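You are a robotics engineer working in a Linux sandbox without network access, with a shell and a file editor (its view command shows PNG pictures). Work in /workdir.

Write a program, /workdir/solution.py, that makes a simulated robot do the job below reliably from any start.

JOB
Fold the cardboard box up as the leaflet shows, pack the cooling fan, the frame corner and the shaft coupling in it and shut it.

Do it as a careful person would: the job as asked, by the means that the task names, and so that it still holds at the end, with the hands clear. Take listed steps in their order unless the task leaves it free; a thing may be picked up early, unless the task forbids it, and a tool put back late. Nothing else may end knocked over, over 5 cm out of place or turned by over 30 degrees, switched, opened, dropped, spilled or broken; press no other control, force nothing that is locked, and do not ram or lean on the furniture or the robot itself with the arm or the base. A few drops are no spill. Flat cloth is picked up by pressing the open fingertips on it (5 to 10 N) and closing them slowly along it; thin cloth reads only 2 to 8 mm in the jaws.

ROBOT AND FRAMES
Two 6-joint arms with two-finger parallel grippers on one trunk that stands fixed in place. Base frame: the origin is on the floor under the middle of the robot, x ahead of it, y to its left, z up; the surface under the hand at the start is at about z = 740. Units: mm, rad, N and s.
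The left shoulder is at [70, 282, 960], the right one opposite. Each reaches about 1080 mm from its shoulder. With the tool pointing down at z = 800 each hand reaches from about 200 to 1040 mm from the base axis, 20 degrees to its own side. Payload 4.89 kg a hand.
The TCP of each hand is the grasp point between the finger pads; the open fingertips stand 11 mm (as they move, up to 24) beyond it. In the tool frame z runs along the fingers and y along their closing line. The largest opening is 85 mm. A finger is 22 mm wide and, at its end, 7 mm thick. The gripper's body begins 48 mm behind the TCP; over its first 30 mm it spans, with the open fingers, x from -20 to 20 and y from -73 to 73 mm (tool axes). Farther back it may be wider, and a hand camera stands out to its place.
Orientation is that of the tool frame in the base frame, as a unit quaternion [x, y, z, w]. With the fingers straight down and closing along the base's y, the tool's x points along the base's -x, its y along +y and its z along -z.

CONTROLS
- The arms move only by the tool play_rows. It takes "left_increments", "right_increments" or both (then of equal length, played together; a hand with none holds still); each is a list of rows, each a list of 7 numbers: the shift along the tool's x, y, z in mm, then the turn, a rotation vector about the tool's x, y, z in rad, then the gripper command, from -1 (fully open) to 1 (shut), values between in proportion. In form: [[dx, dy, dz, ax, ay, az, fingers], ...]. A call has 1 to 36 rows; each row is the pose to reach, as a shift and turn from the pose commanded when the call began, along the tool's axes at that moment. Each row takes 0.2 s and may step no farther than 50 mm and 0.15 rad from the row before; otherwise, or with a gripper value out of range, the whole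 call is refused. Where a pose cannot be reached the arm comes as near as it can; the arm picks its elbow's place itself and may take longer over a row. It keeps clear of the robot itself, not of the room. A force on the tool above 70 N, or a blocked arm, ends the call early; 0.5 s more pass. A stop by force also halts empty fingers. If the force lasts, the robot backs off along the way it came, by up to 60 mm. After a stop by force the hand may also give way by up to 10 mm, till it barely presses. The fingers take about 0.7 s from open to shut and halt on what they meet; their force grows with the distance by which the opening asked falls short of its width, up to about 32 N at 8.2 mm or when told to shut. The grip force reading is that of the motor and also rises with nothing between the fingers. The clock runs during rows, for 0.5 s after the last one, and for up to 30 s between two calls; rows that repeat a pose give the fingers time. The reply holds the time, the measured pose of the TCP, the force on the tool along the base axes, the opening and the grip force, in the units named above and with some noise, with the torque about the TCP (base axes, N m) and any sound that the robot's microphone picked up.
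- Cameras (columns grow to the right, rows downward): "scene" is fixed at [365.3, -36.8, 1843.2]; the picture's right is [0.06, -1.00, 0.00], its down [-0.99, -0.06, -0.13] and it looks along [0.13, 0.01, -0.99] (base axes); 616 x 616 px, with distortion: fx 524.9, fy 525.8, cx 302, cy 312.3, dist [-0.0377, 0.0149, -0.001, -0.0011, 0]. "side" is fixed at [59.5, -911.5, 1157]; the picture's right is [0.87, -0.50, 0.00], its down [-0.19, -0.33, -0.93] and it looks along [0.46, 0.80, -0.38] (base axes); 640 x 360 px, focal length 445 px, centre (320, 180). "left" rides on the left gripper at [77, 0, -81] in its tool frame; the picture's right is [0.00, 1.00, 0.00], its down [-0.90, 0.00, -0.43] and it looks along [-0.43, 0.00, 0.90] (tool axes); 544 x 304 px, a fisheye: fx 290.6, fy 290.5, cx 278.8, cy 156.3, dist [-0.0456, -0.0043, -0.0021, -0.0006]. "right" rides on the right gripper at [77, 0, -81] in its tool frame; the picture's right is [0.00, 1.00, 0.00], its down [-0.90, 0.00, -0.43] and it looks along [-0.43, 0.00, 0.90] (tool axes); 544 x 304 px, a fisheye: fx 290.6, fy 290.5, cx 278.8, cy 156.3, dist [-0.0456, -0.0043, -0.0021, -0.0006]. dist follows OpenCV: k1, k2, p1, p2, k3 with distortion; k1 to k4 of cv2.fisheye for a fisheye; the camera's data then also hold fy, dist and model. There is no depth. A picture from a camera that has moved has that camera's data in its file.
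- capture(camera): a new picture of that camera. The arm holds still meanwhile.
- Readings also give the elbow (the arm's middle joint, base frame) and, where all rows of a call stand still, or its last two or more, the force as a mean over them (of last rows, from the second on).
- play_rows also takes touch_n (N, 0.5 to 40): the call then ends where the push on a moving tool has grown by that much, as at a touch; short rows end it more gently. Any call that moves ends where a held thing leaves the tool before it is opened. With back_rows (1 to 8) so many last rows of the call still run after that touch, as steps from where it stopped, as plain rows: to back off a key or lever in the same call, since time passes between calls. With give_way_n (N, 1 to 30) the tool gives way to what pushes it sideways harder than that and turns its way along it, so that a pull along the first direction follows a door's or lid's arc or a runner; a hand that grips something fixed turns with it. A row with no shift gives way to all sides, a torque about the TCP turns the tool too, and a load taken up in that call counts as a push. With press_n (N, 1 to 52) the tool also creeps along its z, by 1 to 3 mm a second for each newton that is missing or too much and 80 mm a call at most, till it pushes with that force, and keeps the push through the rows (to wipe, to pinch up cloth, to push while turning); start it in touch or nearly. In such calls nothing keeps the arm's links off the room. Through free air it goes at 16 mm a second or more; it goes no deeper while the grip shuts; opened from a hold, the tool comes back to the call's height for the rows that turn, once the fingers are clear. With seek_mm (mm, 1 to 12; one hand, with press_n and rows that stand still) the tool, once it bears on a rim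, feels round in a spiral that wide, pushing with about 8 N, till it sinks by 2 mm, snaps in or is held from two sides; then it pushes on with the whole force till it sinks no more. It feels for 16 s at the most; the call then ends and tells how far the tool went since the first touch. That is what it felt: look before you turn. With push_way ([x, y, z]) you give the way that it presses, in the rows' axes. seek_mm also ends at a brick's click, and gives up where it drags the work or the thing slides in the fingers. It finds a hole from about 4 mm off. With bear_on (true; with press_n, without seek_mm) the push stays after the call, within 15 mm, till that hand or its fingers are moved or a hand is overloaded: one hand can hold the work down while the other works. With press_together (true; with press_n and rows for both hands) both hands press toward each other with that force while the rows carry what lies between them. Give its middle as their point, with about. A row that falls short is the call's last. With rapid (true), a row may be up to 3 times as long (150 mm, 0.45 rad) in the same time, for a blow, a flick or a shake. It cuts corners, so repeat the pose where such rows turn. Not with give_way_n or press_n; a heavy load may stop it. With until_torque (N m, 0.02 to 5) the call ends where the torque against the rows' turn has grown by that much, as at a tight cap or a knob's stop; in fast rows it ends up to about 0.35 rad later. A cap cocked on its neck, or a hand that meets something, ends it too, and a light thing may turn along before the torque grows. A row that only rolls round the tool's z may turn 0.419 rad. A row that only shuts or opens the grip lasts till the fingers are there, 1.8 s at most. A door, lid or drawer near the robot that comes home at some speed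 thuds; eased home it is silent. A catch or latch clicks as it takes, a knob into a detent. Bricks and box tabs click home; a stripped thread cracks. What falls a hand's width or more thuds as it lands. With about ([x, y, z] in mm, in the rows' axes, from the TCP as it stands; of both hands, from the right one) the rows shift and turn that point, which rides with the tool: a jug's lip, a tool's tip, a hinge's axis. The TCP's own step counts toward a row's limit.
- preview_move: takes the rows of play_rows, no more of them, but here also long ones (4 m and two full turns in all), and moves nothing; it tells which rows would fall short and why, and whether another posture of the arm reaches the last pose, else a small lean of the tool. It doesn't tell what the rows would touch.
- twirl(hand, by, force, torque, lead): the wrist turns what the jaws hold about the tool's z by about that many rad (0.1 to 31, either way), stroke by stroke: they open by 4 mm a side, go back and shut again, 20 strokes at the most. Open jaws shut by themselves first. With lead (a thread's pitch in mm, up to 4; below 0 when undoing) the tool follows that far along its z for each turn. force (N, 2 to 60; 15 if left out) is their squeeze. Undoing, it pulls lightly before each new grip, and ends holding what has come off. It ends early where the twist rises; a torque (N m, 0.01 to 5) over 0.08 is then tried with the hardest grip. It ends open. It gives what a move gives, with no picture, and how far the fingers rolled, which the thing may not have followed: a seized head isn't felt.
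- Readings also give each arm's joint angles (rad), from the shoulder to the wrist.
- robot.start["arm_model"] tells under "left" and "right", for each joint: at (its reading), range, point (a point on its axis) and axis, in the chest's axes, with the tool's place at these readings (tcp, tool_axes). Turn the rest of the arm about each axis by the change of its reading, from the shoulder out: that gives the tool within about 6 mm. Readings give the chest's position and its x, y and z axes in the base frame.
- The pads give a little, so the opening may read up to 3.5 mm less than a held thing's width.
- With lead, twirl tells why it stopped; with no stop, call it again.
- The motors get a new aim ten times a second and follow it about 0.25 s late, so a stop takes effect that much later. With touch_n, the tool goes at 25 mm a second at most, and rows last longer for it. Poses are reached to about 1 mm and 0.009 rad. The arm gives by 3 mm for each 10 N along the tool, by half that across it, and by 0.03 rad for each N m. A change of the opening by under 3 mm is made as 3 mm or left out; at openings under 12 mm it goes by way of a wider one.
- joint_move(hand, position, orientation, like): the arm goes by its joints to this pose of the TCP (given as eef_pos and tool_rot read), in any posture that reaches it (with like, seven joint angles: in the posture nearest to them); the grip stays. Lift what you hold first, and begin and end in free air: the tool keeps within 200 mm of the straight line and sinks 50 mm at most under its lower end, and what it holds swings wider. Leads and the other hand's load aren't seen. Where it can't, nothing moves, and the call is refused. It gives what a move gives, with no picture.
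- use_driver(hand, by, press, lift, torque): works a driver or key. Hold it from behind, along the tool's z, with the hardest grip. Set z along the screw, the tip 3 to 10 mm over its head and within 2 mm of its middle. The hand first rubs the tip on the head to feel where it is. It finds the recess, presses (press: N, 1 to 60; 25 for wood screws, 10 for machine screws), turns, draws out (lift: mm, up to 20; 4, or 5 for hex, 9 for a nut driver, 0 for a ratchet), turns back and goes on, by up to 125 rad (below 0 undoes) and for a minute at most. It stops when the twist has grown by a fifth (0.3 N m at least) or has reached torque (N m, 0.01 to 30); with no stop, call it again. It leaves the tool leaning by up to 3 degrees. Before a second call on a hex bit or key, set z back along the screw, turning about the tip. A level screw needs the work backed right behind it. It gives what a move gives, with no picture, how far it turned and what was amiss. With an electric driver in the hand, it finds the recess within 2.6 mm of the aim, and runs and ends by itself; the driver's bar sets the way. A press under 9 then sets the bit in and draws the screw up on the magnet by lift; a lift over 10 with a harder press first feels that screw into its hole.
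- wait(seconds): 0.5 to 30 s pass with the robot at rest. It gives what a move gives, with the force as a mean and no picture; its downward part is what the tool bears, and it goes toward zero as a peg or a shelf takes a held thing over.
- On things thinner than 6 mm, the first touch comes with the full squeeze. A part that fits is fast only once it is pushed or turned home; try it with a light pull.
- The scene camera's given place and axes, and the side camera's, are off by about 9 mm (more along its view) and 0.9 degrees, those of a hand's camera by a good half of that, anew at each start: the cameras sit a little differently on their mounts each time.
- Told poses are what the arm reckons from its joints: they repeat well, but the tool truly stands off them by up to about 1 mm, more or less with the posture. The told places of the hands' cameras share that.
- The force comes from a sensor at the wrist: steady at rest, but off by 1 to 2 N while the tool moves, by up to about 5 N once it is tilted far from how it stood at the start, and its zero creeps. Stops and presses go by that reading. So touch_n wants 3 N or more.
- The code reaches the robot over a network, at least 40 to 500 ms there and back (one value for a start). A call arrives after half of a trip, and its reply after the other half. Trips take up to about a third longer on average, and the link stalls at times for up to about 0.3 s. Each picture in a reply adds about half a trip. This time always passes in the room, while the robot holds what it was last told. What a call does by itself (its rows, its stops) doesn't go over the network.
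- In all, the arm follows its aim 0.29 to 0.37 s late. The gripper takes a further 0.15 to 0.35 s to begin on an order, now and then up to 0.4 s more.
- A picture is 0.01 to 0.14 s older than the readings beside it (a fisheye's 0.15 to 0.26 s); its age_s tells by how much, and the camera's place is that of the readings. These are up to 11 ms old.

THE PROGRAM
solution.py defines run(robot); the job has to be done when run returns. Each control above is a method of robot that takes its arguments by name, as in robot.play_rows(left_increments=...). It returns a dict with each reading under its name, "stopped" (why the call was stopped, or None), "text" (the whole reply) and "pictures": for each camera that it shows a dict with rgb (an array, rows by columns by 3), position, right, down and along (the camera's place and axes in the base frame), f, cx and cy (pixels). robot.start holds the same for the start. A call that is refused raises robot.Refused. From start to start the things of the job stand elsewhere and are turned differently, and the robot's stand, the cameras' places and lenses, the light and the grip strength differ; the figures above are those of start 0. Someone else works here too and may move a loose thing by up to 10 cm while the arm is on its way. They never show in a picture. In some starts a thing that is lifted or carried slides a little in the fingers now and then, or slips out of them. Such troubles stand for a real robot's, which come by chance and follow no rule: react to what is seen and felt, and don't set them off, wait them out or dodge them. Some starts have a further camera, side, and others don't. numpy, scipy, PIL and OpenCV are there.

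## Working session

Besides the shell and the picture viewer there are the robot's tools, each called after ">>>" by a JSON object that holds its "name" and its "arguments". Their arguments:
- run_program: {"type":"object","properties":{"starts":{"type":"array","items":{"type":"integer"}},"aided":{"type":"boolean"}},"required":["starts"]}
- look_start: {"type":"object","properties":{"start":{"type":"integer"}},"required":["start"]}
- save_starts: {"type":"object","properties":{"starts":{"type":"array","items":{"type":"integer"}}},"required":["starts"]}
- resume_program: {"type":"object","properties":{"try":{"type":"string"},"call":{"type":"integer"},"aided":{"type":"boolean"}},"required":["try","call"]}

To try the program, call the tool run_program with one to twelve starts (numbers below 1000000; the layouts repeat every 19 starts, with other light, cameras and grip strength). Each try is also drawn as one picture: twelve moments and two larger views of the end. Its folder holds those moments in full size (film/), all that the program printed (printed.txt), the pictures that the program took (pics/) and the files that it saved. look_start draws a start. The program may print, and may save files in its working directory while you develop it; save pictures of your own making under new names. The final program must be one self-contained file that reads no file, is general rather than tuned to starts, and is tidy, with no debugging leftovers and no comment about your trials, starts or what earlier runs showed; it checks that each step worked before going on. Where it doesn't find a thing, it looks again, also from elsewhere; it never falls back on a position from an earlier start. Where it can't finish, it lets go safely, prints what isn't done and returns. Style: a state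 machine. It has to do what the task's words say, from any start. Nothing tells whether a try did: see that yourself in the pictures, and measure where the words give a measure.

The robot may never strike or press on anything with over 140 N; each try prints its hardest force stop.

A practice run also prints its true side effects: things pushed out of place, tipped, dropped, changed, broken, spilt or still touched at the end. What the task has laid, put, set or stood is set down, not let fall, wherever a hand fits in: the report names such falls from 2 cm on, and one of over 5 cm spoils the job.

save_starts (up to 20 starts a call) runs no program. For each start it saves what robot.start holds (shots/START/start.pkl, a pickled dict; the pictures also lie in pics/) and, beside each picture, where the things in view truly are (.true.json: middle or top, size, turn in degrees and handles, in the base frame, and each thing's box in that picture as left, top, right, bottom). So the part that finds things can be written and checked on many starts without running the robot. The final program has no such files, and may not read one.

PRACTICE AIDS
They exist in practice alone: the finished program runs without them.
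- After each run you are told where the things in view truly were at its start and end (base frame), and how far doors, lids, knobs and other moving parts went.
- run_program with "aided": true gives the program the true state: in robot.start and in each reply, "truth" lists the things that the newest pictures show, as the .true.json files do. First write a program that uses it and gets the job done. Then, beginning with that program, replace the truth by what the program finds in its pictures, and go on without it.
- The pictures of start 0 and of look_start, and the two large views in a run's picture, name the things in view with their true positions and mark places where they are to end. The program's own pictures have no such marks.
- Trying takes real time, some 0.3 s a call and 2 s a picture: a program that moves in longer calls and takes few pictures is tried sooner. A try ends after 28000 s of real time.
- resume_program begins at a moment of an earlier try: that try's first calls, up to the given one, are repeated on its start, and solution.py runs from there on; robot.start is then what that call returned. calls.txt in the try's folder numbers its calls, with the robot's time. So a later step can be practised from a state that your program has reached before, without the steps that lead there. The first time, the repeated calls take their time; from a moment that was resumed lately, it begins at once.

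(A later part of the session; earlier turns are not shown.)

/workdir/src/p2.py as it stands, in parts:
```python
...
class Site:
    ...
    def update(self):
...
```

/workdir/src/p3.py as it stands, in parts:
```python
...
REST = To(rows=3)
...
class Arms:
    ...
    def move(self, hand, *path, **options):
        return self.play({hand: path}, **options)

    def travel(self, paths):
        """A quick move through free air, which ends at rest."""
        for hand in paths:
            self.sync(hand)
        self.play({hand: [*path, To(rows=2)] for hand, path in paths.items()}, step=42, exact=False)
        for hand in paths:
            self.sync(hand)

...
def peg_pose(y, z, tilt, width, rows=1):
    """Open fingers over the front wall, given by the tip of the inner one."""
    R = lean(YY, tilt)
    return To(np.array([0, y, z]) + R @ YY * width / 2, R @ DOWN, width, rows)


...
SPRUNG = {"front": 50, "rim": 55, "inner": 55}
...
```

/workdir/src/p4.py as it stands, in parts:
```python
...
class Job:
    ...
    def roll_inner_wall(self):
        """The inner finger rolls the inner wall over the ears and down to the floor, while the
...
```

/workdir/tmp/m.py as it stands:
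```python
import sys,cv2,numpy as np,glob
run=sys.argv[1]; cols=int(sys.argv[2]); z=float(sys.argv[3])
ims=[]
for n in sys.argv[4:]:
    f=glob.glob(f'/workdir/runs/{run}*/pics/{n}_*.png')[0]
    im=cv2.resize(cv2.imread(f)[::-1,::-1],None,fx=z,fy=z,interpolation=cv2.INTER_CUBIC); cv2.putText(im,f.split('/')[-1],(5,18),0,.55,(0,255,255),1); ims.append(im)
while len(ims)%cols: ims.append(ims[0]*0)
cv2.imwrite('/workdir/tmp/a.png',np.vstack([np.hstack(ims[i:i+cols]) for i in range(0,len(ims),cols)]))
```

```bash
cd /workdir; cat src/p4.py | head -480
```

```text
# ---------------------------------------------------------------------------------------------
# Where to lay the box for a step

class Planner:
    """Finds places for the box that leave room for the fingers and keep the wrists in reach."""

    WANTED = 8

    def __init__(self, arms, site):
        self.arms, self.site = arms, site

    def body_margin(self, shape, poses):
        outline = np.vstack(panel_outlines({**shape, "floor": 0, "back": 0}))[::2, :2]
        middle = np.array([(-60.0, 60), (-60, -60), (-50, -250)])
        return np.minimum(self.site.least(self.site.room, poses, outline) - 5,
                          self.site.least(self.site.footing, poses, middle))

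    def work_margin(self, task, poses):
        site = self.site
        margins = [site.least(site.room, poses, outline_points(zone, 12)[0]) for zone in task.zones]
        margins += [site.least(site.footing, poses, probe[None]) - 12 for probe in task.probes]
        margins += [self.arms.slack(hand, to, poses) for hand, path in key_poses(task).items() for to in path]
        return np.min(margins, 0)

    def will_do(self, state, pose, margin):
        task = TASKS[state]
        return self.work_margin(task, [pose])[0] >= margin and self.arms.can_reach(pose, key_poses(task))

    def best_place(self, state, shape, pose, margin):
        """The place that suits this step and as many of the next ones as may be, or None."""
        turns = (-20, -10, 0, 10, 20) if shape else (pose[2],)
        grid = np.meshgrid(np.arange(320, 700, 10), pose[1] + np.arange(-200, 301, 10), turns)
        poses = np.stack(grid, -1).reshape(-1, 3)
        score = -0.1 * np.linalg.norm(poses[:, :2] - pose[:2], axis=1) - 3 * abs(poses[:, 2]) * bool(shape)
        later, least = dict(shape), None
        for step, task in TASKS.items():
            if step.value < state.value:
                continue
            room = np.minimum(self.body_margin(later, poses), self.work_margin(task, poses))
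            later.update(task.result)
            if least is None:
                least, suits = room, room >= self.WANTED
                score += 200 * np.minimum(room, self.WANTED + margin)
            elif shape:
                suits &= room >= self.WANTED
                least = np.where(suits, np.minimum(least, room), least)
                score += 100 * suits
        score += 2 * np.minimum(least, 25)
        lowest = min(0, self.body_margin(shape, [pose])[0] - 3)
        refused = []
        for k in np.argsort(-score)[:1500]:
            if any(np.abs(poses[k] - other).max() < 15 for other in refused):
                continue
            if self.body_margin(shape, np.linspace(pose, poses[k], 16)[1:]).min() < lowest:
                continue
            if self.arms.can_reach(poses[k], key_poses(TASKS[state])):
                return poses[k]
            refused.append(poses[k])
            if len(refused) >= 12:
                break
        return None


# ---------------------------------------------------------------------------------------------
# The job

class Job:
    """The state machine.  Each state does one step, checks it and names the next state."""

    ATTEMPTS, VIEW_HEIGHT, CARRY_HEIGHT = 5, 235, 80

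    def __init__(self, robot):
        self.robot, self.arms = robot, Arms(robot)
        self.cameras = {name: Camera(name) for name in ("scene", *HANDS)}
        self.site = Site()
        self.planner = Planner(self.arms, self.site)
        self.state, self.failures = State.SURVEY, Counter()
        self.pose, self.shape, self.left_limit = None, {}, np.inf
        self.held, self.carried = None, None
        self.hints, self.dropped, self.packed, self.contents = {}, {}, [], None
        self.steps = {
            State.SURVEY: self.survey,
            State.FAR_SIDE: lambda: self.fold_panel(FAR_SIDE),
            State.NEAR_SIDE: lambda: self.fold_panel(NEAR_SIDE),
            State.BACK_EARS: lambda: self.fold_ears("right", "back"),
            State.FRONT_EARS: lambda: self.fold_ears("left", "front"),
            State.FRONT_WALL: self.raise_front_wall,
            State.INNER_WALL: self.lock_inner_wall,
            State.BACK_WALL: self.fold_back_wall,
            State.FAR_WING: lambda: self.fold_panel(FAR_WING),
            State.FLAP: lambda: self.fold_panel(FLAP),
            State.NEAR_WING: lambda: self.fold_panel(NEAR_WING),
            State.STAND: self.stand_box,
            State.PACK: self.pack_part,
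            State.SHUT: self.shut_lid,
        }

    def run(self):
        while self.state is not State.DONE:
            try:
                self.state = self.steps[self.state]()
            except (Trouble, self.robot.Refused) as trouble:
                print(f"{self.state.name}: {trouble}")
                self.failures[self.state, len(self.packed)] += 1
                self.recover()
                if self.setbacks() >= self.ATTEMPTS:
                    left = [step.name for step in self.steps if step.value >= self.state.value]
                    print("Not done:", ", ".join(left))
                    return
        print("The box is folded, packed and shut.")

    def next_state(self):
        return State(self.state.value + 1)

    def setbacks(self):
        return self.failures[self.state, len(self.packed)]

    def recover(self):
        """Lets go of everything, draws both hands back and finds the box again."""
        for action in (self.put_down, self.withdraw, self.release, self.look):
            try:
                if self.pose is not None:
                    action()
            except (Trouble, self.robot.Refused) as trouble:
                print(f"While letting go: {trouble}")

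    def free_hands(self):
        busy = self.held.hand if self.held else "left" if self.carried else None
        return [hand for hand in HANDS if hand != busy]

    def withdraw(self):
        paths = {}
        for hand in self.free_hands():
            self.arms.sync(hand)
            tip, axes, width, _ = self.arms.now(hand)
            opening = min(85, self.arms.width(hand) + 16) if width == 0 and self.arms.width(hand) > 1.5 else width
            behind_lid = self.state is State.SHUT and hand == "right" and tip[2] < 150
            back = np.array([0, -330, 130]) if behind_lid else tip - axes[:, 2] * 20 + ZZ * 30
            paths[hand] = [To(width=opening), REST, To(back, rows=4), To((*back[:2], max(back[2], 130 + 110 * behind_lid)))]
        self.arms.play(paths, exact=False)

    # -- Looking ------------------------------------------------------------------------------

    def capture(self, name):
        return View(self.cameras[name], self.robot.capture(camera=name)["pictures"][name])

    def set_pose(self, pose):
        self.pose = self.arms.frame = np.array(pose, float)

    def view_pose(self, hand, roll=0):
        """From where a hand's camera sees its half of the box."""
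        on_lid_half = self.state.value >= State.BACK_WALL.value
        y = {"left": (120, 90), "right": (-190, -255)}[hand][on_lid_half]
        axes = turn(ZZ, roll) @ DOWN
        tip = np.array([0, y, self.VIEW_HEIGHT + 45 * (self.shape.get("lid", 0) > 15)]) + axes[:, 0] * 40
        tip += turn(ZZ, -self.pose[2]) @ XX * max(0, 375 - placed(self.pose, tip)[0])
        return To(tip, axes, 85)

    def headroom(self):
        return max(110, 25 + np.vstack(panel_outlines(self.shape))[:, 2].max())

    def rise(self, hand):
        """Straight up from where a hand is, to above the box."""
        tip = self.arms.now(hand).tip
        return To((*tip[:2], max(tip[2], self.headroom())))

    def go_to_views(self, hands):
        paths = {}
        for hand in hands:
            here, there = self.arms.now(hand), self.view_pose(hand)
            if np.linalg.norm(here.tip - there.tip) > 25 or np.trace(here.axes.T @ there.axes) < 2.9:
                paths[hand] = [self.rise(hand), there]
        if paths:
            self.arms.travel(paths)

    def go_over_table(self, hand, spot, height):
        """Takes an empty hand to a spot of the base frame."""
        arms = self.arms
        arms.frame = np.zeros(3)
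        try:
            arms.travel({hand: [self.rise(hand), To((spot[0], min(spot[1], self.left_limit), height), DOWN, 85)]})
        finally:
            arms.frame = self.pose

    def likely_shapes(self):
        """The shape the box is expected in, and those it may have taken by itself."""
        if self.state is State.SHUT and self.shape.get("lid"):
            return [self.shape, {**self.shape, **AJAR}, {**self.shape, **HALF_SHUT}]
        if State.BACK_WALL.value < self.state.value < State.PACK.value and not self.held:
            return [self.shape, rocked(self.shape)]
        return [self.shape]

    def look(self, **creases):
        """Finds the box with the free hands' cameras and gives its creases' angles.  The creases
        named are searched for, each within the angles given."""
        for attempt in range(4):
            hands = self.free_hands()
            self.go_to_views(hands)
            views = [self.capture(hand) for hand in hands]
            shape, fit = self.shape, self.fit_box(views, self.shape, self.pose, creases)
            for other in self.likely_shapes():
                if fit.quality < 0.75:
                    rival = self.fit_box(views, other, search_box(views, other, self.pose, 140, 30), creases)
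                    if rival.quality > fit.quality:
                        shape, fit = other, rival
            if fit.quality >= 0.5:
                far = np.linalg.norm(fit.pose[:2] - self.pose[:2]) > 45
                self.set_pose(fit.pose)
                self.shape = {**shape, **{name: fit.shape[name] for name in creases}}
                if not far:
                    return fit.shape
            elif self.held:
                self.release()
            elif attempt:
                self.set_pose(search_box([self.capture("scene")], self.shape, self.pose, 200, 30))
        raise Trouble("the box can't be made out")

    @staticmethod
    def fit_box(views, shape, pose, creases):
        shape = dict(shape)
        for name, (low, high) in creases.items():
            shape[name] = scan_crease(views, shape, pose, name, range(low, high + 1, 5))
        return BoxFit(views, shape, pose)

    def survey(self):
        """Finds the flat blank, calibrates the hands' cameras on it and maps the table."""
        arms = self.arms
        self.pose, arms.frame = None, np.zeros(3)
        back = 90 * bool(self.setbacks())
        tips = {hand: arms.now(hand).tip for hand in HANDS}
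        arms.travel({hand: [To((*tip[:2], max(tip[2], 300)), width=85), To((max(tip[0] - back, 380), tip[1], 310))]
                     for hand, tip in tips.items()})
        scene = self.capture("scene")
        self.set_pose(search_box([scene], {}, np.array([480, -100, 0.0]), 400, 180))
        if abs(self.pose[2]) > 70:
            self.pose = None
            raise Trouble("no blank is seen lying with its front to the left")
        views = []
        for roll in (55, -55, 0):
            poses = {hand: self.view_pose(hand, roll * SIDE[hand]) for hand in HANDS}
            arms.travel({hand: [to._replace(tip=to.tip + ZZ * 60 * (not views)), to] for hand, to in poses.items()})
            views += [self.capture(hand) for hand in HANDS]
        cameras = [self.cameras[hand] for hand in HANDS]
        for camera in cameras:
            camera.fix = np.zeros(6)
        fit = BoxFit(views, {}, search_box(views[-2:], {}, self.pose, 140, 15), cameras, (14, 8, 4, 3))
        if min(fit.qualities) < 0.7:
            raise Trouble("the views of the blank disagree")
        self.set_pose(fit.pose)
        for view in views:
            view.camera.tint = view.white
            self.site.add(view)
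        self.left_limit = self.pose[1] + 500
        self.site.add_blank(self.pose)
        self.site.update()
        self.note_hints([scene, *views[::2]], placed(self.pose, (80, 330)), 330)
        return self.next_state()

    # -- Holding and shifting the box -----------------------------------------------------------

    def release(self):
        if self.held:
            hold, self.held = self.held, None
            self.arms.sync(hold.hand)
            tip = self.arms.now(hold.hand).tip
            path = [To(tip + hold.at(tip[2] + rise).tip - hold.at(tip[2]).tip, rows=2) for rise in (12, 26, 40, 55, 70, 115)]
            self.arms.travel({hold.hand: path})

    def prepare(self):
        """Lays the box where the state's step can be done, pins it there and looks once more."""
        task, arms = TASKS[self.state], self.arms
        self.make_room()
        hold = task.hold
        if hold is None:
            self.release()
            self.look()
        elif not self.held or self.held[:3] != hold[:3]:
            self.release()
            self.go_to_views([OTHER[hold.hand]])
            arms.travel({hold.hand: [self.rise(hold.hand), hold.at(self.headroom() + 10), hold.at(90), hold.at(72)]})
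            self.held = hold
            if "back" in self.shape:
                self.shape = rocked(self.shape)
            arms.lower(hold.hand, hold.at(55), hold.at(35), hold.at(16))
            if not -1 < arms.feel(hold.hand, hold.at(-6)).tip[2] < 12:
                raise Trouble("the holding hand is not on the card")
            arms.press(hold.hand, hold.force, bear_on=True)
            self.look()
            if not self.held or np.linalg.norm(arms.now(hold.hand).tip[:2] - (0, hold.y)) > 14:
                raise Trouble("the box has been moved")
        elif self.held != hold:
            arms.press(hold.hand, hold.force, bear_on=True)
            self.held = hold
            self.look()
        return task

    def make_room(self):
        margin = 6 * self.setbacks()
        turned = self.shape and abs(self.pose[2]) > 22
        if not turned and self.planner.will_do(self.state, self.pose, margin):
            return
        self.release()
        for _ in range(3):
            self.look()
            place = self.planner.best_place(self.state, self.shape, self.pose, margin)
            if place is None:
                raise Trouble("there is no room for this step")
            if np.abs(place - self.pose).max() < 4:
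                return
            (self.carry_box if self.shape else self.drag_blank)(place)
            self.look()
            if np.abs(place - self.pose).max() < 4 or self.planner.will_do(self.state, self.pose, 0):
                return

    def slide_path(self, to, place):
        """The path of a hand that keeps a pose on the box while that slides to a place."""
        back = turn(ZZ, -self.pose[2])
        return [To(back @ (placed(pose, to.tip) - (*self.pose[:2], TABLE_Z)), turn(ZZ, pose[2] - self.pose[2]) @ to.axes)
                for pose in np.linspace(self.pose, place, 13)[1:]]

    def drag_blank(self, place):
        """Slides the flat blank under the open fingertips, which creep a little on the card."""
        arms = self.arms
        arms.travel({"right": [To((0, -45, 110), DOWN, 85), To((0, -45, 45))]})
        arms.lower("right", To((0, -45, 12)))
        arms.feel("right", To((0, -45, -6)))
        arms.press("right", 15)
        arms.press("right", 15, self.slide_path(arms.now("right"), place + 0.15 * (place - self.pose)))
        self.set_pose(place)

    def grip_wall(self, hand, to, thickness):
        arms = self.arms
        above = to.tip + ZZ * (self.headroom() + 10 - to.tip[2])
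        arms.travel({hand: [self.rise(hand), To(above, to.axes, 40), To(to.tip + ZZ * 33)]})
        arms.lower(hand, to)
        arms.grip(hand, thickness - 2.5, thickness + 4, "wall")

    def let_go_of_wall(self, hand):
        self.arms.move(hand, To(width=35), REST, To((*self.arms.now(hand).tip[:2], 110)))

    def carry_box(self, place):
        """Takes the box by a wall, lowers it on to its floor if need be and slides it to a place."""
        arms, tilt = self.arms, self.shape.get("floor", 0)
        locked = self.state.value > State.INNER_WALL.value

        def slack(choice):
            hand, grip, _ = choice
            return min(arms.slack(hand, tipped(grip, tilt), [self.pose])[0], *arms.slack(hand, grip, [self.pose, place]))

        choices = [("left", FRONT_GRIP, 10), ("right", TIPPING_GRIP, 4)] if locked else [("right", FAR_GRIP, 4)]
        hand, grip, thickness = max(choices, key=slack)
        other = OTHER[hand]
        y = max(place[1] * SIDE[other], self.pose[1] * SIDE[other]) + (400 if locked else 300)
        self.go_over_table(other, (450, y * SIDE[other]), self.VIEW_HEIGHT)
        self.grip_wall(hand, tipped(grip, tilt), thickness)
        if tilt:
            arms.move(hand, *[tipped(grip, angle) for angle in np.linspace(tilt, 0, 9)[1:]], exact=False)
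            self.shape = rocked(self.shape)
        arms.move(hand, *self.slide_path(grip, place), REST, exact=False)
        self.set_pose(place)
        self.let_go_of_wall(hand)

    # -- Folding --------------------------------------------------------------------------------

    def get_under(self, fold, lifted, force=16, radius=None):
        """Brings the pad under a panel's edge.  A panel that lies flat is first lifted by the
        friction of the pad pressed against that edge, so that its crease keeps a gap open."""
        arms, hand, length = self.arms, fold.hand, fold.length
        arms.travel({hand: [fold.pad(length + 7, 110, 8), fold.pad(length + 7, 48, 8)]})
        arms.lower(hand, fold.pad(length + 7, 8, 8))
        table = fold.pad_of(arms.feel(hand, fold.pad(length + 7, -7, 8)))[1]
        if not lifted:
            arms.press(hand, force, [fold.pad(length + 4, table, 8), REST], way=-fold.way)
            (out, up), push = fold.pad_of(arms.now(hand)), arms.force(hand) @ fold.way
            beyond = out + 0.17 * push - length
            if beyond > 6 or (beyond > -6 and push < 0.4 * force):
                raise Trouble(f"the edge of the {fold.name} panel is not felt")
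            if beyond > -6:
                out, r = out - 0.17 * (force - push), (radius or length) - 0.33 * force
                arms.move(hand, *[fold.pad(out - r + r * cs(a)[0], up + r * cs(a)[1], 8)
                                  for a in np.linspace(0, fold.lift, 8)[1:]])
                out, up = fold.pad_of(arms.now(hand))
            arms.move(hand, fold.pad(out + 0.33 * force + 6, up + 1, 8), fold.pad(length + 8, 2 + 0.6 * up, 14))
        arms.move(hand, fold.pad(length + 8, table + 6, 20), fold.pad(length + 8, table + 2.5, 20), REST,
                  fold.pad(length - 3, table + 2, 20, rows=2))

    def fold_panel(self, fold):
        task = self.prepare()
        self.get_under(fold, self.shape.get(fold.name, 0) > 12)
        up = [fold.pushing(a) for a in (15, 22, 30, 40, 50, 60, 70, 80, 90)]
        over = [fold.pushing(a) for a in np.linspace(90, fold.bend, 7)[1:]]
        back = [fold.pushing(a) for a in np.linspace(fold.bend, 90, 5)[1:]]
        again = [*back[:2], *over[3:], To(rows=fold.dwell)] * (fold.strokes - 1)
        self.arms.move(fold.hand, *up, REST, *over, To(rows=fold.dwell), *again, *back,
                       fold.pad(15, fold.radius + 2), fold.pad(15, 90))
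        before, self.shape = self.shape, {**self.shape, **task.result}
        try:
            self.look(**{fold.name: (0, 120)})
        except Trouble:
            self.shape = before
            raise
        angle = self.shape[fold.name]
        if not fold.rest[0] <= angle <= fold.rest[1]:
            self.shape = before if angle < 12 else {**(self.shape if angle > 60 else before), fold.name: angle}
            raise Trouble(f"the {fold.name} panel stands at {angle:.0f} degrees")
        return self.next_state()

    def fold_ears(self, hand, end):
        """Takes each ear by its faces and bends it well past square, as it springs back."""
        arms, sy = self.arms, SIDE[hand]
        self.prepare()
        for side, sx in (("far", 1), ("near", -1)):
            name = f"{side} {end} ear"
            if self.shape[name] > 75:
                continue
            start = max(self.shape[name], -30)
            arms.travel({hand: [ear_pose(sx, sy, start, 45, 100), ear_pose(sx, sy, start, 45, 68)]})
            arms.lower(hand, ear_pose(sx, sy, start, 45))
            arms.grip(hand, 1.2, 7, name)
            arms.move(hand, *[ear_pose(sx, sy, a) for a in np.linspace(start, 158, 26)[1:]], To(rows=5))
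            arms.check_grip(hand, 1.2, 7, name)
            self.shape[name] = TASKS[self.state].result[name]
            arms.move(hand, *[ear_pose(sx, sy, a) for a in np.linspace(158, 90, 11)[1:]],
                      To(width=25), REST, ear_pose(sx, sy, 90, 25, 95)._replace(rows=2))
        self.look()
        return self.next_state()

    def raise_front_wall(self):
        """Lifts the front wall by the inner wall that hangs on it, and leads that over the ears."""
        task = self.prepare()
        self.get_under(INNER_WALL, False, force=13, radius=64)

        def at(y, z, tilt=0):
            return INNER_WALL.pad(y - INNER_WALL.crease, z, tilt)

        self.arms.move("left", at(194, 11, 20), at(191, 22, 20), at(184, 35, 20), REST, at(170, 50, 20),
                       at(151, 69, 14), at(130, 85, 7), at(107, 95), at(82, 98), REST,
                       at(62, 94), at(48, 82), at(42, 68), To(rows=5),
                       at(48, 82), at(62, 94), at(82, 102), at(105, 108), at(120, 125), To((0, 110, 170)))
        self.shape.update(task.result)
        self.look(front=(0, 90))
        if self.shape["front"] < 25:
            self.shape.update(front=0, rim=0, inner=0)
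            raise Trouble("the front wall has not come up")
        return self.next_state()

    def roll_inner_wall(self):
        """The inner finger rolls the inner wall over the ears and down to the floor, while the
        outer one backs the front wall, never past upright."""
        arms, hand = self.arms, "left"
        if self.shape["inner"] < 30:
            over = [peg_pose(150, 140, 20, 60), peg_pose(148, 82, 20, 60, 3), peg_pose(120, 85, 20, 60),
                    peg_pose(92, 85, 20, 60), peg_pose(68, 78, 20, 60), REST, peg_pose(58, 72, 20, 60),
                    peg_pose(53, 64, 20, 60)]
        else:
            over = [peg_pose(100, 150, 35, 70), peg_pose(90, 78, 35, 70, 3), peg_pose(29, 84, 35, 70, 6), REST]
        arms.travel({hand: over[:1]})
        self.shape.update(SPRUNG)
        arms.move(hand, *over[1:], peg_pose(51, 56, 14, 36, 4), REST, peg_pose(52, 40, 5, 34, 3),
                  peg_pose(52, 24, 0, 35, 3), REST)
        sweep = ((57, 20, 31), (62, 16, 26), (67, 12, 20), (71, 12, 13), (74, 12, 13))
        arms.move(hand, *[peg_pose(y, z, 0, width, 3) for y, z, width in sweep], peg_pose(74, 12, 0, 24, 2), REST)

    def lock_inner_wall(self):
        """Sweeps the inner wall's tabs along the floor to their slots and drags them down into
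        these, where they are heard to click.  Then presses the rim square."""
        arms, hand = self.arms, "left"
        task = self.prepare()
        if arms.clicks < TABS:
            self.roll_inner_wall()
            for force in (17, 20, 23):
                for push, height, rows in ((force, 14, 8), (14, 2, 10)):
                    arms.press(hand, push, [To((*arms.now(hand).tip[:2], height), rows=rows), REST], way=YY)
                if arms.clicks >= TABS:
                    break
            arms.move(hand, peg_pose(68, 6, 0, 24, 3), REST, To((0, EAR_Y, 100)))
        if arms.clicks < TABS:
            self.check_front_wall()
        for x, force in ((0, 26), (53, 33), (-53, 33)):
            arms.travel({hand: [To((x, 77, 95), DOWN, 0), To((x, 77, 72))]})
```

```bash
cd /workdir; cat src/p4.py | tail -n +481
```

```text
            arms.feel(hand, To((x, 77, 50)))
            arms.press(hand, force, [To(rows=10)])
            arms.move(hand, To((x, 77, 90), rows=3))
            if arms.clicks >= TABS:
                self.check_front_wall()
                return self.next_state()
        raise Trouble("the tabs have not gone home")

    def check_front_wall(self):
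        self.shape.update(TASKS[State.INNER_WALL].result)
        self.look(front=(35, 90))
        if self.shape["front"] < 78:
            self.arms.clicks = 0
            self.shape.update(SPRUNG)
            raise Trouble("the inner wall has sprung out again")

    def fold_back_wall(self):
        """Tips the box on to its back wall, which the table folds square, and stands it up again."""
        arms, hand = self.arms, "right"
        task = self.prepare()
        self.go_over_table("left", (450, self.pose[1] + 380), self.VIEW_HEIGHT)
        self.grip_wall(hand, TIPPING_GRIP, 4)
        arc = [tipped(TIPPING_GRIP, angle) for angle in np.linspace(0, 90, 21)]
        arms.move(hand, *arc[1:], To(rows=15), *arc[-2::-1], REST)
        self.shape.update(task.result)
        self.let_go_of_wall(hand)
        arms.travel({hand: [To((60, -20, self.VIEW_HEIGHT), DOWN), self.view_pose(hand)]})
        self.look(back=(0, 90))
        if self.shape["back"] < 20:
            raise Trouble("the back wall has not come up")
        return self.next_state()

    def stand_box(self):
        """Puts the box, which has been lying on its lid, back on its floor."""
        self.release()
        self.look()
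        if "floor" in self.shape:
            self.carry_box(self.pose)
            self.look()
        if "floor" in self.shape:
            raise Trouble("the box does not stand on its floor")
        self.contents = self.look_inside()
        return self.next_state()

    # -- Packing --------------------------------------------------------------------------------

    def other_parts(self, part):
        return [at for other, at in self.hints.items() if other.name != part.name and other not in self.packed]

    def sight(self, view, part, centre, reach):
        def possible(at):
            was_clear = self.site.least(self.site.room, [(*at, 0)], np.zeros((1, 2)))[0] > -5
            return ((was_clear or np.linalg.norm(at - self.dropped[part]) < 110)
                    and all(np.linalg.norm(at - other) > 25 for other in self.other_parts(part)))

        finder = PartFinder(view, cv2.dilate(view.box_mask(self.shape, self.pose), disc(3)), centre, reach)
        return finder.stray(possible) if part in self.dropped else finder.find(part)

    def note_hints(self, views, centre, reach):
        """Remembers where the parts are best seen; each is looked for again before it is taken."""
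        for part in PARTS:
            best = max((self.sight(view, part, centre, reach) for view in views), key=lambda s: s.score)
            if best.score > 0.22 and part not in self.packed:
                self.hints[part] = best.at

    def view_table(self, at, height):
        """A picture of a spot of the table (base frame) by the left hand's camera."""
        self.go_over_table("left", (max(at[0] - 0.3 * height, 340), at[1]), height)
        return self.capture("left")

    def find_part(self, part):
        for attempt in range(6):
            if attempt in (2, 4) or part not in self.hints:
                self.hints.pop(part, None)
                views = [self.view_table(placed(self.pose, (0, 160 + 50 * attempt)), 270), self.capture("scene")]
                self.note_hints(views, placed(self.pose, (30, 200)), 360)
            if part in self.hints:
                hint = self.hints[part]
                seen = self.sight(self.view_table(hint, 155 + 70 * (attempt % 2)), part, hint, 170)
                if seen.score > 0.3:
                    self.hints[part] = seen.at
                    if np.linalg.norm(seen.at - hint) > 30 or attempt % 2:
                        seen = self.sight(self.view_table(seen.at, 155), part, seen.at, 45)
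                    if seen.score > 0.42:
                        self.hints[part] = seen.at
                        return seen
        raise Trouble(f"the {part.name} is not found")

    def grip_turn(self, part, seen):
        """The roll at which the open fingers stand farthest from the other things."""
        others = np.vstack([placed(self.pose, outline_points(rect(-85, 85, -70, 70), 15)[0]), *self.other_parts(part)])
        rolls = np.arange(-60, 61, 15) if part is COUPLING else wrap(seen.turn + np.array([0, 90]), 180)

        def worth(roll):
            fingers = placed((*seen.at, roll), [(0, 45), (0, -45)])
            return min(70, np.linalg.norm(fingers[:, None] - others, axis=2).min()) - 0.15 * abs(roll)

        return max(rolls, key=worth)

    def pick(self, part):
        arms, hand = self.arms, "left"
        seen = self.find_part(part)
        part = part._replace(**FALLEN) if part in self.dropped else part
        arms.frame = np.r_[seen.at, self.grip_turn(part, seen)]
        try:
            arms.travel({hand: [To((0, 0, 110), DOWN, part.size + 26), To((0, 0, 60))]})
            arms.lower(hand, To((0, 0, 16)))
            level = arms.feel(hand, To((0, 0, -7))).tip[2] + part.level
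            arms.move(hand, To((0, 0, level + 2.5)), To((0, 0, level + 1), width=part.size + 8), REST)
            arms.move(hand, To((0, 0, level), width=0), REST, REST)
            arms.check_grip(hand, *part.held, part.name)
            self.carried = part
            arms.move(hand, To((0, 0, 30), rows=3), To((0, 0, self.CARRY_HEIGHT + part.level)), carrying=True)
            arms.check_grip(hand, *part.held, part.name)
        finally:
            arms.frame = self.pose

    def set_down(self, at):
        """Lowers the carried part at a spot till it stands, and lets go."""
        arms, hand, part = self.arms, "left", self.carried
        if not arms.move(hand, To((*at, 15 + part.level)), touch_n=5, carrying=True):
            arms.feel(hand, To((*at, -12)), carrying=True)
        arms.check_grip(hand, *part.held, part.name)
        tip = arms.now(hand).tip
        if tip[2] > 19 + part.level:
            raise Trouble(f"something is in the way of the {part.name}")
        opening = arms.width(hand) + 14
        rise = finger_length(0) - finger_length(opening)
        arms.move(hand, To(tip + ZZ * (0.5 + rise), width=opening), REST, REST)
        self.carried = None
        arms.move(hand, To((*at, 50), rows=3), To((*at, 110)))

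    def put_down(self):
        """Sets a part that is still in the hand back where it was taken from, or notes where it fell."""
        if self.carried:
            arms, part, height = self.arms, self.next_part(), self.CARRY_HEIGHT + self.carried.level
            arms.frame = np.r_[self.hints[part], 0]
            try:
                arms.sync("left")
                arms.move("left", REST)
                if arms.width("left") > 2:
                    arms.move("left", To((*arms.now("left").tip[:2], height)), To((0, 0, height)), carrying=True)
                    self.set_down((0, 0))
            finally:
                if self.carried:
                    self.dropped.setdefault(part, self.hints[part])
                    self.hints[part] = arms.measured("left")[0][:2]
                arms.frame, self.carried = self.pose, None

    def next_part(self):
        return next(part for part in PARTS if part not in self.packed)

    def look_inside(self):
        return Contents(self.view_table(self.pose, 170), self.pose)

    def box_has_gained(self):
        contents = self.look_inside()
        gained = contents.gained(self.contents)
        self.contents = contents if gained else self.contents
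        return gained

    def pack_part(self):
        arms, hand, part = self.arms, "left", self.next_part()
        if not (self.setbacks() and self.box_has_gained()):
            slot = self.contents.free_slot(part)
            self.pick(part)
            for _ in range(3):
                arms.move(hand, To((*slot, self.CARRY_HEIGHT + self.carried.level), DOWN), REST, carrying=True, step=25)
                self.look()
                if np.linalg.norm(arms.now(hand).tip[:2] - slot) < 4:
                    break
            arms.check_grip(hand, *self.carried.held, part.name)
            self.set_down(slot)
            if not self.box_has_gained():
                raise Trouble(f"the {part.name} is not seen in the box")
        self.packed.append(part)
        return self.state if len(self.packed) < len(PARTS) else self.next_state()

    # -- Shutting -------------------------------------------------------------------------------

    def shut_lid(self):
        """The right hand brings the lid over while the left one first backs the box and then
        steers the flap in behind the front wall."""
        arms = self.arms
        task = self.prepare()
        back, lid, flap = self.shape["back"] - 3, self.shape.get("lid", 0), self.shape["flap"]
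        arms.travel({"left": [front_pose(110, 110), front_pose(95, 70)],
                     "right": [To((0, -335, 240), lean(-YY, 30) @ DOWN, 0), To((0, -345, 160), lean(-YY, 60) @ DOWN),
                               To((0, -310, 70), lean(-YY, 75) @ DOWN)]})
        arms.play({"left": [front_pose(90, 48, 2), front_pose(83.5, 48, 2)],
                   "right": [push_pose(back, lid, 22), push_pose(back, lid, 10), REST]})
        arms.move("right", *[push_pose(back + k * (90 - back), max(lid, 15 * k)) for k in (0.1, 0.25, 0.4, 0.55, 0.75, 1)],
                  push_pose(90, max(lid, 28)), push_pose(90, max(lid, 40)), REST,
                  cup_pose(42, rows=4), REST, cup_pose(50), cup_pose(58), REST)
        self.shape.update(AJAR)
        arms.move("left", front_pose(115, 55), front_pose(125, 185), flap_pose(44, flap),
                  *[flap_pose(a, flap, 2) for a in (49, 54, 58)], REST)
        for stretch in ([(59, 65), (60, 78), (61, 90)], [(62, 100), (63, 110), (65, 118)],
                        [(69, 123), (73, 124), (77, 122)]):
            arms.play({"left": [flap_pose(a, f, 2) for a, f in stretch] + [REST],
                       "right": [cup_pose(a, rows=2) for a, _ in stretch] + [REST]})
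        arms.play({"left": [To(rows=2), front_pose(78, 72, 6), front_pose(95, 80), REST],
                   "right": [cup_pose(83, rows=3), cup_pose(86, rows=5), REST]})
        arms.move("right", cup_pose(91, rows=2), REST)
        if arms.force("right")[2] > 12:
            raise Trouble("the lid is jammed")
        arms.move("right", cup_pose(91, 15, 3), REST)
        self.shape.update(task.result)
        seen = self.look()
        if seen["lid"] + seen["back"] < 172:
            raise Trouble("the lid is not shut")
        return self.next_state()


def run(robot):
    Job(robot).run()
```

```bash
cd /workdir; python3 tmp/m.py 050 3 1 154 156 158 160 162 164; cat mk.sh; cat dev/wrap.py; cat tr.sh
```

```text
#!/bin/bash
# mk.sh [config lines]   dev build;  SNAP=file to resume;  EXTRA=file with hook code
cd /workdir
python3 - "$@" <<'P'
import sys,os
s=''.join(open(f'src/p{i}.py').read()+('\n' if i<4 else '') for i in (1,2,3,4))
c='\n'.join(sys.argv[1:])
if os.environ.get('SNAP'): c+=f"\nRESUME={open(os.environ['SNAP'],'rb').read()!r}"
if os.environ.get('EXTRA'): c+='\n'+open(os.environ['EXTRA']).read()
s+=open('dev/wrap.py').read().replace('#CONFIG',c)
open('solution.py','w').write(s); compile(s,'solution.py','exec')
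P


# ======== development wrapper ========
import pickle, base64, zlib, time, builtins, traceback
np.set_printoptions(precision=1, suppress=True, linewidth=200)
_log = open("log.txt", "w", buffering=1)
def print(*a):
    _log.write(" ".join(str(x) for x in a) + "\n")
STOP = None
RESUME = None
VERBOSE = 1
HOOK = None
#CONFIG

class Proxy:
    def __init__(s, robot):
        s.r = robot; s.start = robot.start; s.Refused = robot.Refused; s.n = 0; s.T = {}; s.t = 0; s.seen = {}; s.job = None; s.pics = 0
        s.upd(robot.start)
    def upd(s, r):
        s.t = r.get("time_s", s.t)
        for t in r.get("truth") or []: s.T[t["name"].replace("cardboard box ", "")] = t
    def __getattr__(s, name):
        f = getattr(s.r, name)
        def g(**kw):
            r = f(**kw); s.n += 1; s.upd(r)
            if name == "capture": s.pics += 1
            if name == "play_rows":
                extra = [l for l in r["text"].split("\n") if l and not l.startswith(("left_", "right_", "chest", "time_s", "left joints", "right joints", "stops so far"))]
                e = " | ".join(extra).replace("; the commanded pose is now the measured one", "").replace("the force on the tool changed by as much as was asked; the commanded pose now lies on the row's line, as far along as the tool got", "touch")
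                if VERBOSE > 1 or (e and "touch" not in e):
                    a = s.job.arms; old = a.reading; a.reading = r; tip = lambda h: a.in_frame(*a.measured(h), min(85, max(0, a.width(h)))).tip
                    print(f"    #{s.n} {s.t:.0f}s", *[f"{h[0].upper()} {tip(h)} F{a.force(h)} w{a.width(h):.0f}" for h in HANDS if h + "_increments" in kw], e[:260], s.angles() if VERBOSE > 1 else "", (f"box {s.box()}" if VERBOSE > 2 else ""), f"tilt {s.T['cardboard box']['tilt']}" if s.T.get("cardboard box", {}).get("tilt") else "")
                    a.reading = old
            return r
        return g
    def angles(s):
        a = {n.replace(" wall", "").replace("left ", "F.").replace("right ", "N.").replace("wall top", "rim"): round(t["now"]) for n, t in s.T.items() if "now" in t and abs(t["now"] - s.seen.get(n, 0)) > 1.5}
        s.seen.update({n: t["now"] for n, t in s.T.items() if "now" in t and abs(t["now"] - s.seen.get(n, 0)) > 1.5})
        return " ".join(f"{k}={v}" for k, v in a.items())
    def box(s):
        b = s.T.get("cardboard box")
        return None if b is None else np.array([*b["centre"][:2], b["yaw"] % 360 - 180])

_BoxFit = BoxFit
class BoxFit(_BoxFit):
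    def __init__(s, views, shape, pose, *a, **k):
        t = time.process_time()
        super().__init__(views, shape, pose, *a, **k)
        b = PX.box()
        print(f"  #{PX.n} {PX.t:.0f}s fit {'+'.join(v.camera.name[0] for v in views)} q{s.quality:.2f} {np.round(s.qualities * 100)} {s.pose} moved {s.pose - pose}", f"err {s.pose - b}" if b is not None else "",
              {n: round(v) for n, v in s.shape.items() if abs(v - shape[n]) > 4} or "", PX.angles(), f"{time.process_time() - t:.1f}s")

class DevPlanner(Planner):
    def best_place(s, state, shape, pose, margin):
        t = time.process_time(); n = PX.n
        p = super().best_place(state, shape, pose, margin)
        print(f"  plan {state.name} from {pose} margin {s.work_margin(TASKS[state], [pose])} to {p}", "" if p is None else f"work {s.work_margin(TASKS[state], [p])} body {s.body_margin(shape, [p])}", f"{PX.n - n} previews {time.process_time() - t:.1f}s")
        return p
Planner = DevPlanner

class DevJob(Job):
    def sight(s, view, part, centre, reach):
        r = super().sight(view, part, centre, reach)
        t = PX.T.get(part.name)
        print(f"  sight {part.name} {view.camera.name} {r.score:.2f} {r.at} {r.turn}", "" if t is None else f"err {r.at - t['centre'][:2]} yaw {t.get('yaw')}")
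        return r

def snapshot(job):
    d = {k: v for k, v in job.__dict__.items() if k not in ("robot", "arms", "planner", "steps", "site", "cameras", "state", "held", "hints", "packed", "failures", "carried", "dropped", "contents")}
    return dict(plain=d, detail=job.contents and job.contents.detail, dropped={p.name: v for p, v in job.dropped.items()}, state=job.state.name, held=job.held and tuple(job.held), hints={p.name: v for p, v in job.hints.items()}, packed=[p.name for p in job.packed],
                cams={n: (c.fix, c.tint) for n, c in job.cameras.items()}, site=(job.site.bare, job.site.under_box), aims=job.arms.aims, clicks=job.arms.clicks, model=PX.start.get("arm_model"), chest=PX.start.get("chest position"))

def run(robot):
    global PX
    PX = Proxy(robot)
    snap = pickle.loads(zlib.decompress(base64.b64decode(RESUME))) if RESUME else None
    if snap: PX.start = {**robot.start, "arm_model": snap["model"], "chest position": snap["chest"]}
    job = PX.job = DevJob(PX)
    if snap:
        by = {p.name: p for p in PARTS}
        job.__dict__.update(snap["plain"]); job.state = State[snap["state"]]; job.held = snap["held"] and (ON_LID if tuple(snap["held"]) == tuple(ON_LID) else Hold(*snap["held"]))
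        job.hints = {by[n]: v for n, v in snap["hints"].items()}; job.packed = [by[n] for n in snap["packed"]]
        job.dropped = {by[n]: v for n, v in snap.get("dropped", {}).items()}
        job.contents = Contents.__new__(Contents); job.contents.detail = snap.get("detail") if snap.get("detail") is not None else Contents.X > 999
        for n, (fix, tint) in snap["cams"].items(): job.cameras[n].fix, job.cameras[n].tint = fix, tint
        job.site.bare, job.site.under_box = snap["site"]; job.site.update()
        job.arms.aims = snap["aims"]; job.arms.clicks = snap.get("clicks", 2 * (job.state.value > State.INNER_WALL.value)); job.arms.frame = job.pose
    class Stop(BaseException): pass
    def wrapped(state, step):
        def f():
            print(f"== {state.name} #{PX.n} {PX.t:.0f}s pics {PX.pics}", PX.angles())
            if job.pose is not None: open(f"snap_{PX.n}_{state.name}.b64", "wb").write(base64.b64encode(zlib.compress(pickle.dumps(snapshot(job)))))
            if STOP and state.name == STOP: raise Stop
            if HOOK: HOOK(job, state)
            return step()
        return f
    job.steps = {k: wrapped(k, v) for k, v in job.steps.items()}
    try: job.run()
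    except Stop:
        if HOOK: HOOK(job, None)
    except Exception: print(traceback.format_exc())
    print(f"== end #{PX.n} {PX.t:.0f}s pics {PX.pics}", dict((k[0].name + str(k[1]), v) for k, v in job.failures.items() if v))
#!/bin/bash
for d in $(ls -d /workdir/runs/$1_start* | sort -t t -k4 -V); do echo "## $(basename $d) $(grep '^== end' $d/log.txt | cut -c8-)"; grep -E "^[A-Z_]+: |^While|^Not|Traceback|Error" $d/log.txt | cut -c1-120 | uniq -c | head -${2:-6}; done
```

View /workdir/tmp/a.png

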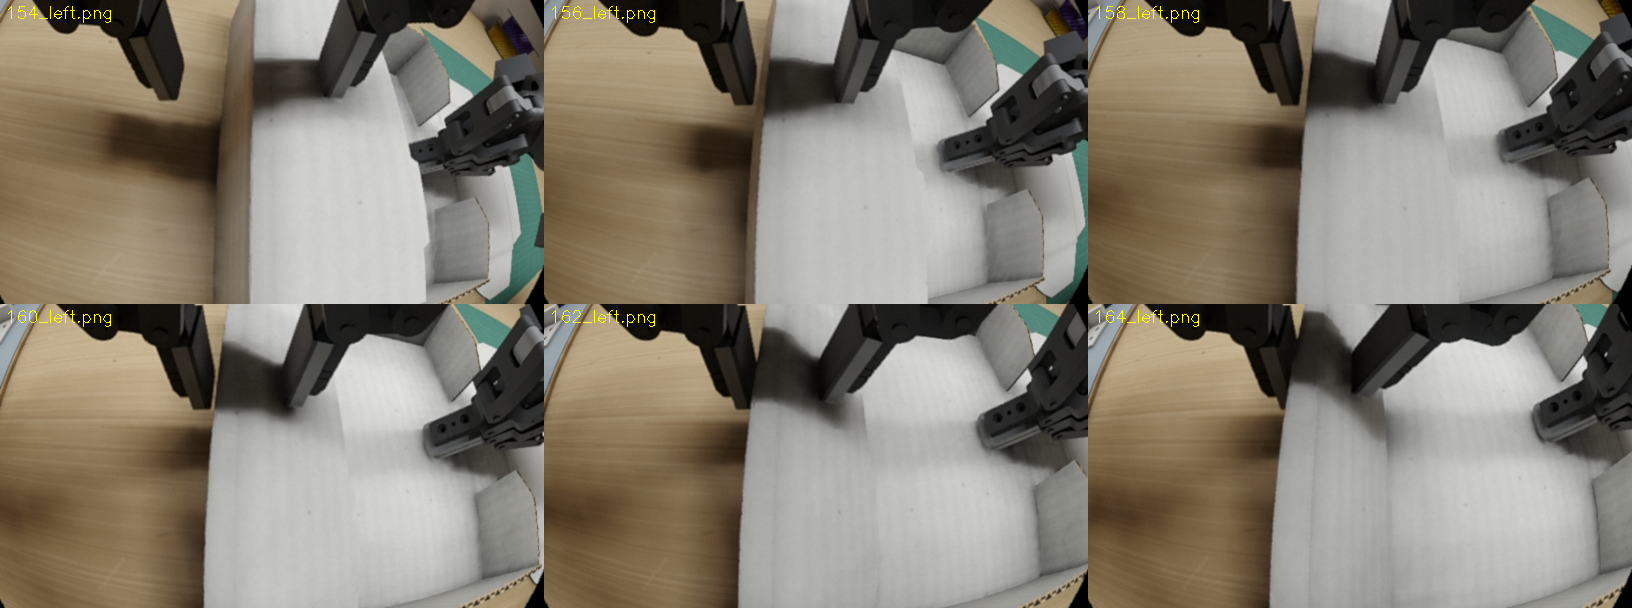

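```bash
cd /workdir; python3 - <<'P'
s=open('src/p4.py').read()
a=s.index('    def roll_inner_wall'); b=s.index('    def lock_inner_wall')
new='''    def roll_inner_wall(self):
        """The inner finger rolls the inner wall over the ears and down to the floor, while the
        outer one backs the front wall.  The tip keeps to the wall's arc till that is steep, since
        it would stick and curl if it had to slide."""
        arms, hand = self.arms, "left"
        if self.shape["inner"] < 30:
            over = [peg_pose(150, 140, 20, 60), peg_pose(148, 82, 20, 60, 3), peg_pose(120, 85, 20, 60),
                    peg_pose(92, 85, 20, 60), peg_pose(68, 78, 20, 60), REST, peg_pose(56, 74, 20, 60),
                    peg_pose(44, 69, 20, 60)]
        else:
            over = [peg_pose(100, 150, 35, 70), peg_pose(90, 78, 35, 70, 3), peg_pose(29, 84, 35, 70, 6), REST]
        arms.travel({hand: over[:1]})
        self.shape.update(SPRUNG)
        arms.move(hand, *over[1:], peg_pose(43, 57, 16, 46, 4), REST, peg_pose(47, 44, 12, 41, 3),
                  peg_pose(53, 34, 7, 35, 3), peg_pose(59, 27, 0, 29, 3), REST)
        sweep = ((61, 20, 26), (64, 15, 23), (68, 12, 19), (71, 12, 13), (74, 12, 13))
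        arms.move(hand, *[peg_pose(y, z, 0, width, 3) for y, z, width in sweep], peg_pose(74, 12, 0, 24, 2), REST)

'''
open('src/p4.py','w').write(s[:a]+new+s[b:])
P
SNAP=runs/049_start13/snap_13_INNER_WALL.b64 ./mk.sh "VERBOSE=2" "STOP='BACK_WALL'"; ls runs/048_start1/*INNER* runs/048_start4/*INNER* runs/047_start7/*INNER*
```

```text
runs/047_start7/snap_117_INNER_WALL.b64
runs/048_start1/snap_115_INNER_WALL.b64
runs/048_start4/snap_115_INNER_WALL.b64
runs/048_start4/snap_147_INNER_WALL.b64
```

>>> {"name": "resume_program", "arguments": {"try": "049_start13", "call": 115, "aided": true}}

```text
start 13: the program ran to its end; ended at 357 s after 19 calls; force stops 0; side effects: spares is still touched; picture: runs/051_start13/film.png
truly, at the start (base frame, mm): cardboard box middle [512.0, -220.0, 741.0], turned -165.0 degrees; cooling fan middle [727.0, 127.0, 758.0], turned -74.0 degrees; cardboard box inside top [512.0, -222.0, 743.0], turned -165.0 degrees; frame corner middle [643.0, 112.0, 762.0], turned -88.0 degrees; shaft coupling middle [559.0, 97.0, 763.0], turned -80.0 degrees; cardboard box back wall middle [541.0, -326.0, 741.0], turned to -0.0 degrees (shut 90.0, open 0.0); cardboard box lid middle [568.0, -426.0, 741.0], turned to 0.0 degrees (shut 90.0, open 0.0); cardboard box left back ear middle [660.0, -291.0, 741.0], turned to 0.0 degrees (shut 90.0, open 0.0); cardboard box left lid wing middle [678.0, -400.0, 741.0], turned to 0.0 degrees (shut 90.0, open 0.0); cardboard box right back ear middle [421.0, -357.0, 741.0], turned to 0.0 degrees (shut 90.0, open 0.0); cardboard box left side middle [632.0, -188.0, 741.0], turned to 0.0 degrees (shut 90.0, open 0.0); cardboard box right lid wing middle [460.0, -459.0,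 741.0], turned to 0.0 degrees (shut 90.0, open 0.0); cardboard box right side middle [392.0, -253.0, 741.0], turned to 0.0 degrees (shut 90.0, open 0.0); spares board middle [643.0, 112.0, 744.0], turned -80.0 degrees; cardboard box lid flap middle [594.0, -522.0, 741.0], turned to 0.0 degrees (shut 90.0, open 0.0); cardboard box front wall middle [483.0, -115.0, 741.0], turned to -0.0 degrees (shut 90.0, open 0.0)
truly, at the end (base frame, mm): cardboard box middle [532.0, -231.0, 741.0], turned -179.0 degrees; cooling fan middle [727.0, 127.0, 758.0], turned -74.0 degrees; cardboard box inside top [532.0, -232.0, 743.0], turned -179.0 degrees; frame corner middle [643.0, 112.0, 762.0], turned -88.0 degrees; shaft coupling middle [559.0, 97.0, 763.0], turned -80.0 degrees; cardboard box back wall middle [533.0, -340.0, 742.0], turned to 0.3 degrees (shut 90.0, open 0.0); cardboard box right back ear middle [466.0, -312.0, 769.0], turned to 85.0 degrees (shut 90.0, open 0.0); cardboard box left back ear middle [600.0, -311.0, 769.0], turned to 84.6 degrees (shut 90.0, open 0.0); cardboard box right side middle [435.0, -232.0, 769.0], turned to 89.9 degrees (shut 90.0, open 0.0); cardboard box left side middle [628.0, -229.0, 769.0], turned to 90.0 degrees (shut 90.0, open 0.0); cardboard box inner wall middle [531.0, -156.0, 770.0], turned to 90.0 degrees (shut 90.0, open 0.0); cardboard box front wall middle [531.0, -149.0, 769.0], turned to 89.5 degrees (shut 90.0, open 0.0); cardboard box wall top middle [531.0, -152.0, 797.0], turned to 89.2 degrees (shut 90.0, open 0.0); cardboard box right front ear middle [464.0, -153.0, 769.0], turned to 89.6 degrees (shut 90.0, open 0.0); cardboard box lid middle [535.0, -444.0, 742.0], turned to -0.3 degrees (shut 90.0, open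 0.0); cardboard box right lid wing middle [422.0, -449.0, 742.0], turned to 0.1 degrees (shut 90.0, open 0.0)
truly, parts that move: cardboard box back wall turns from 90 (shut) to 0 (open) degrees: -0 at the start, -0 to 0.3 on the way, 0.3 at the end; cardboard box lid turns from 90 (shut) to 0 (open) degrees: 0 at the start, -0.3 to 0 on the way, -0.3 at the end; cardboard box left back ear turns from 90 (shut) to 0 (open) degrees: 0 at the start, 0 to 84.7 on the way, 84.6 at the end; cardboard box left lid wing turns from 90 (shut) to 0 (open) degrees: 0 at the start, 0 to 0 on the way, 0 at the end; cardboard box right back ear turns from 90 (shut) to 0 (open) degrees: 0 at the start, 0 to 85.1 on the way, 85 at the end; cardboard box left side turns from 90 (shut) to 0 (open) degrees: 0 at the start, 0 to 90.1 on the way, 90 at the end; cardboard box right lid wing turns from 90 (shut) to 0 (open) degrees: 0 at the start, 0 to 0.1 on the way, 0.1 at the end; cardboard box right side turns from 90 (shut) to 0 (open) degrees: 0 at the start, 0 to 90.2 on the way, 89.9 at the end
```

```bash
cd /workdir; cat runs/051_start13/log.txt | cut -c1-220
```

```text
== INNER_WALL #0 306s pics 0 N.back ear=85 F.back ear=85 N.side=87 F.side=88 N.front ear=85 F.front ear=85 front=45 inner=7 rim=25
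    #2 308s L [  0.2 177.3 129.9] F[-0.1  0.2 -1. ] w60    
    #3 315s L [ 0.1 71.9 28.8] F[-0.  -1.5  3.5] w30  N.side=90 F.side=90 N.front ear=90 F.front ear=90 front=89 inner=50 rim=97  
    #4 321s L [ 0.3 77.1 17.6] F[  0.7 -20.    7.3] w29  inner=69 rim=93  
    #5 324s L [ 0.3 77.3 17.7] F[  0.6 -16.4  13.4] w28    
    #6 327s L [ 1.2 74.   6. ] F[  0.5 -15.9  20.5] w29  inner=72 rim=91  
    #7 330s L [ 1.  78.8  5.9] F[  2.1 -17.2   5.5] w28  inner=89 rim=79  
    #8 334s L [ 1.  79.3  5.7] F[  1.7 -13.9  11.8] w28  inner=90  
    #9 337s L [ 0.1 90.3  5.8] F[  3.4 -20.   -6.8] w28  inner=109 rim=71  
    #10 340s L [-0.1 89.9  5.3] F[  0.1 -15.    2.1] w27  inner=106 rim=74  
    #11 343s L [ 0.7 82.4 97.4] F[ 0.1 -0.1 -0.9] w24  inner=100 rim=79  
    #12 345s L [-39.9 120.3 235.2] F[ 0.  0. -1.] w85    
  #13 345s fit l q0.75 [75.] [ 530.  -229.5    0.9] moved [-0.4  2.7  0.4] err [-2.   0.5 -0.1]   0.1s
  #13 345s fit l q0.74 [74.] [ 530.6 -229.3    0.8] moved [-3.8 -1.1  0.3] err [-1.4  0.7 -0.2]   0.1s
    #14 348s L [ 0.3 77.2 72.5] F[ 0.1 -0.2 -0.6] w0    
    #15 350s L [-0.2 77.4 59. ] F[-0.  -0.1  0. ] w0 heard: click, click | stopped in row 10 (left hand): touch   
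    #16 353s L [ 0.1 76.1 57.7] F[-5.   2.5 25.9] w0  front=90 inner=90 rim=89  
    #17 355s L [-0.  78.8 76.3] F[ 0.3 -0.  -1.1] w0    
    #18 357s L [-40.2 119.4 235. ] F[-0.1  0.1 -0.8] w85    
  #19 357s fit l q0.74 [74.] [ 530.5 -229.9    0.9] moved [ 0.5 -0.4 -0. ] err [-1.5  1.1 -0.1]   0.1s
  #19 357s fit l q0.73 [73.] [ 530.8 -229.9    0.8] moved [ 4.8 -4.4 -0.1] err [-1.2  1.1 -0.2]   0.1s
== BACK_WALL #19 357s pics 2 
== end #19 357s pics 2 {}
```

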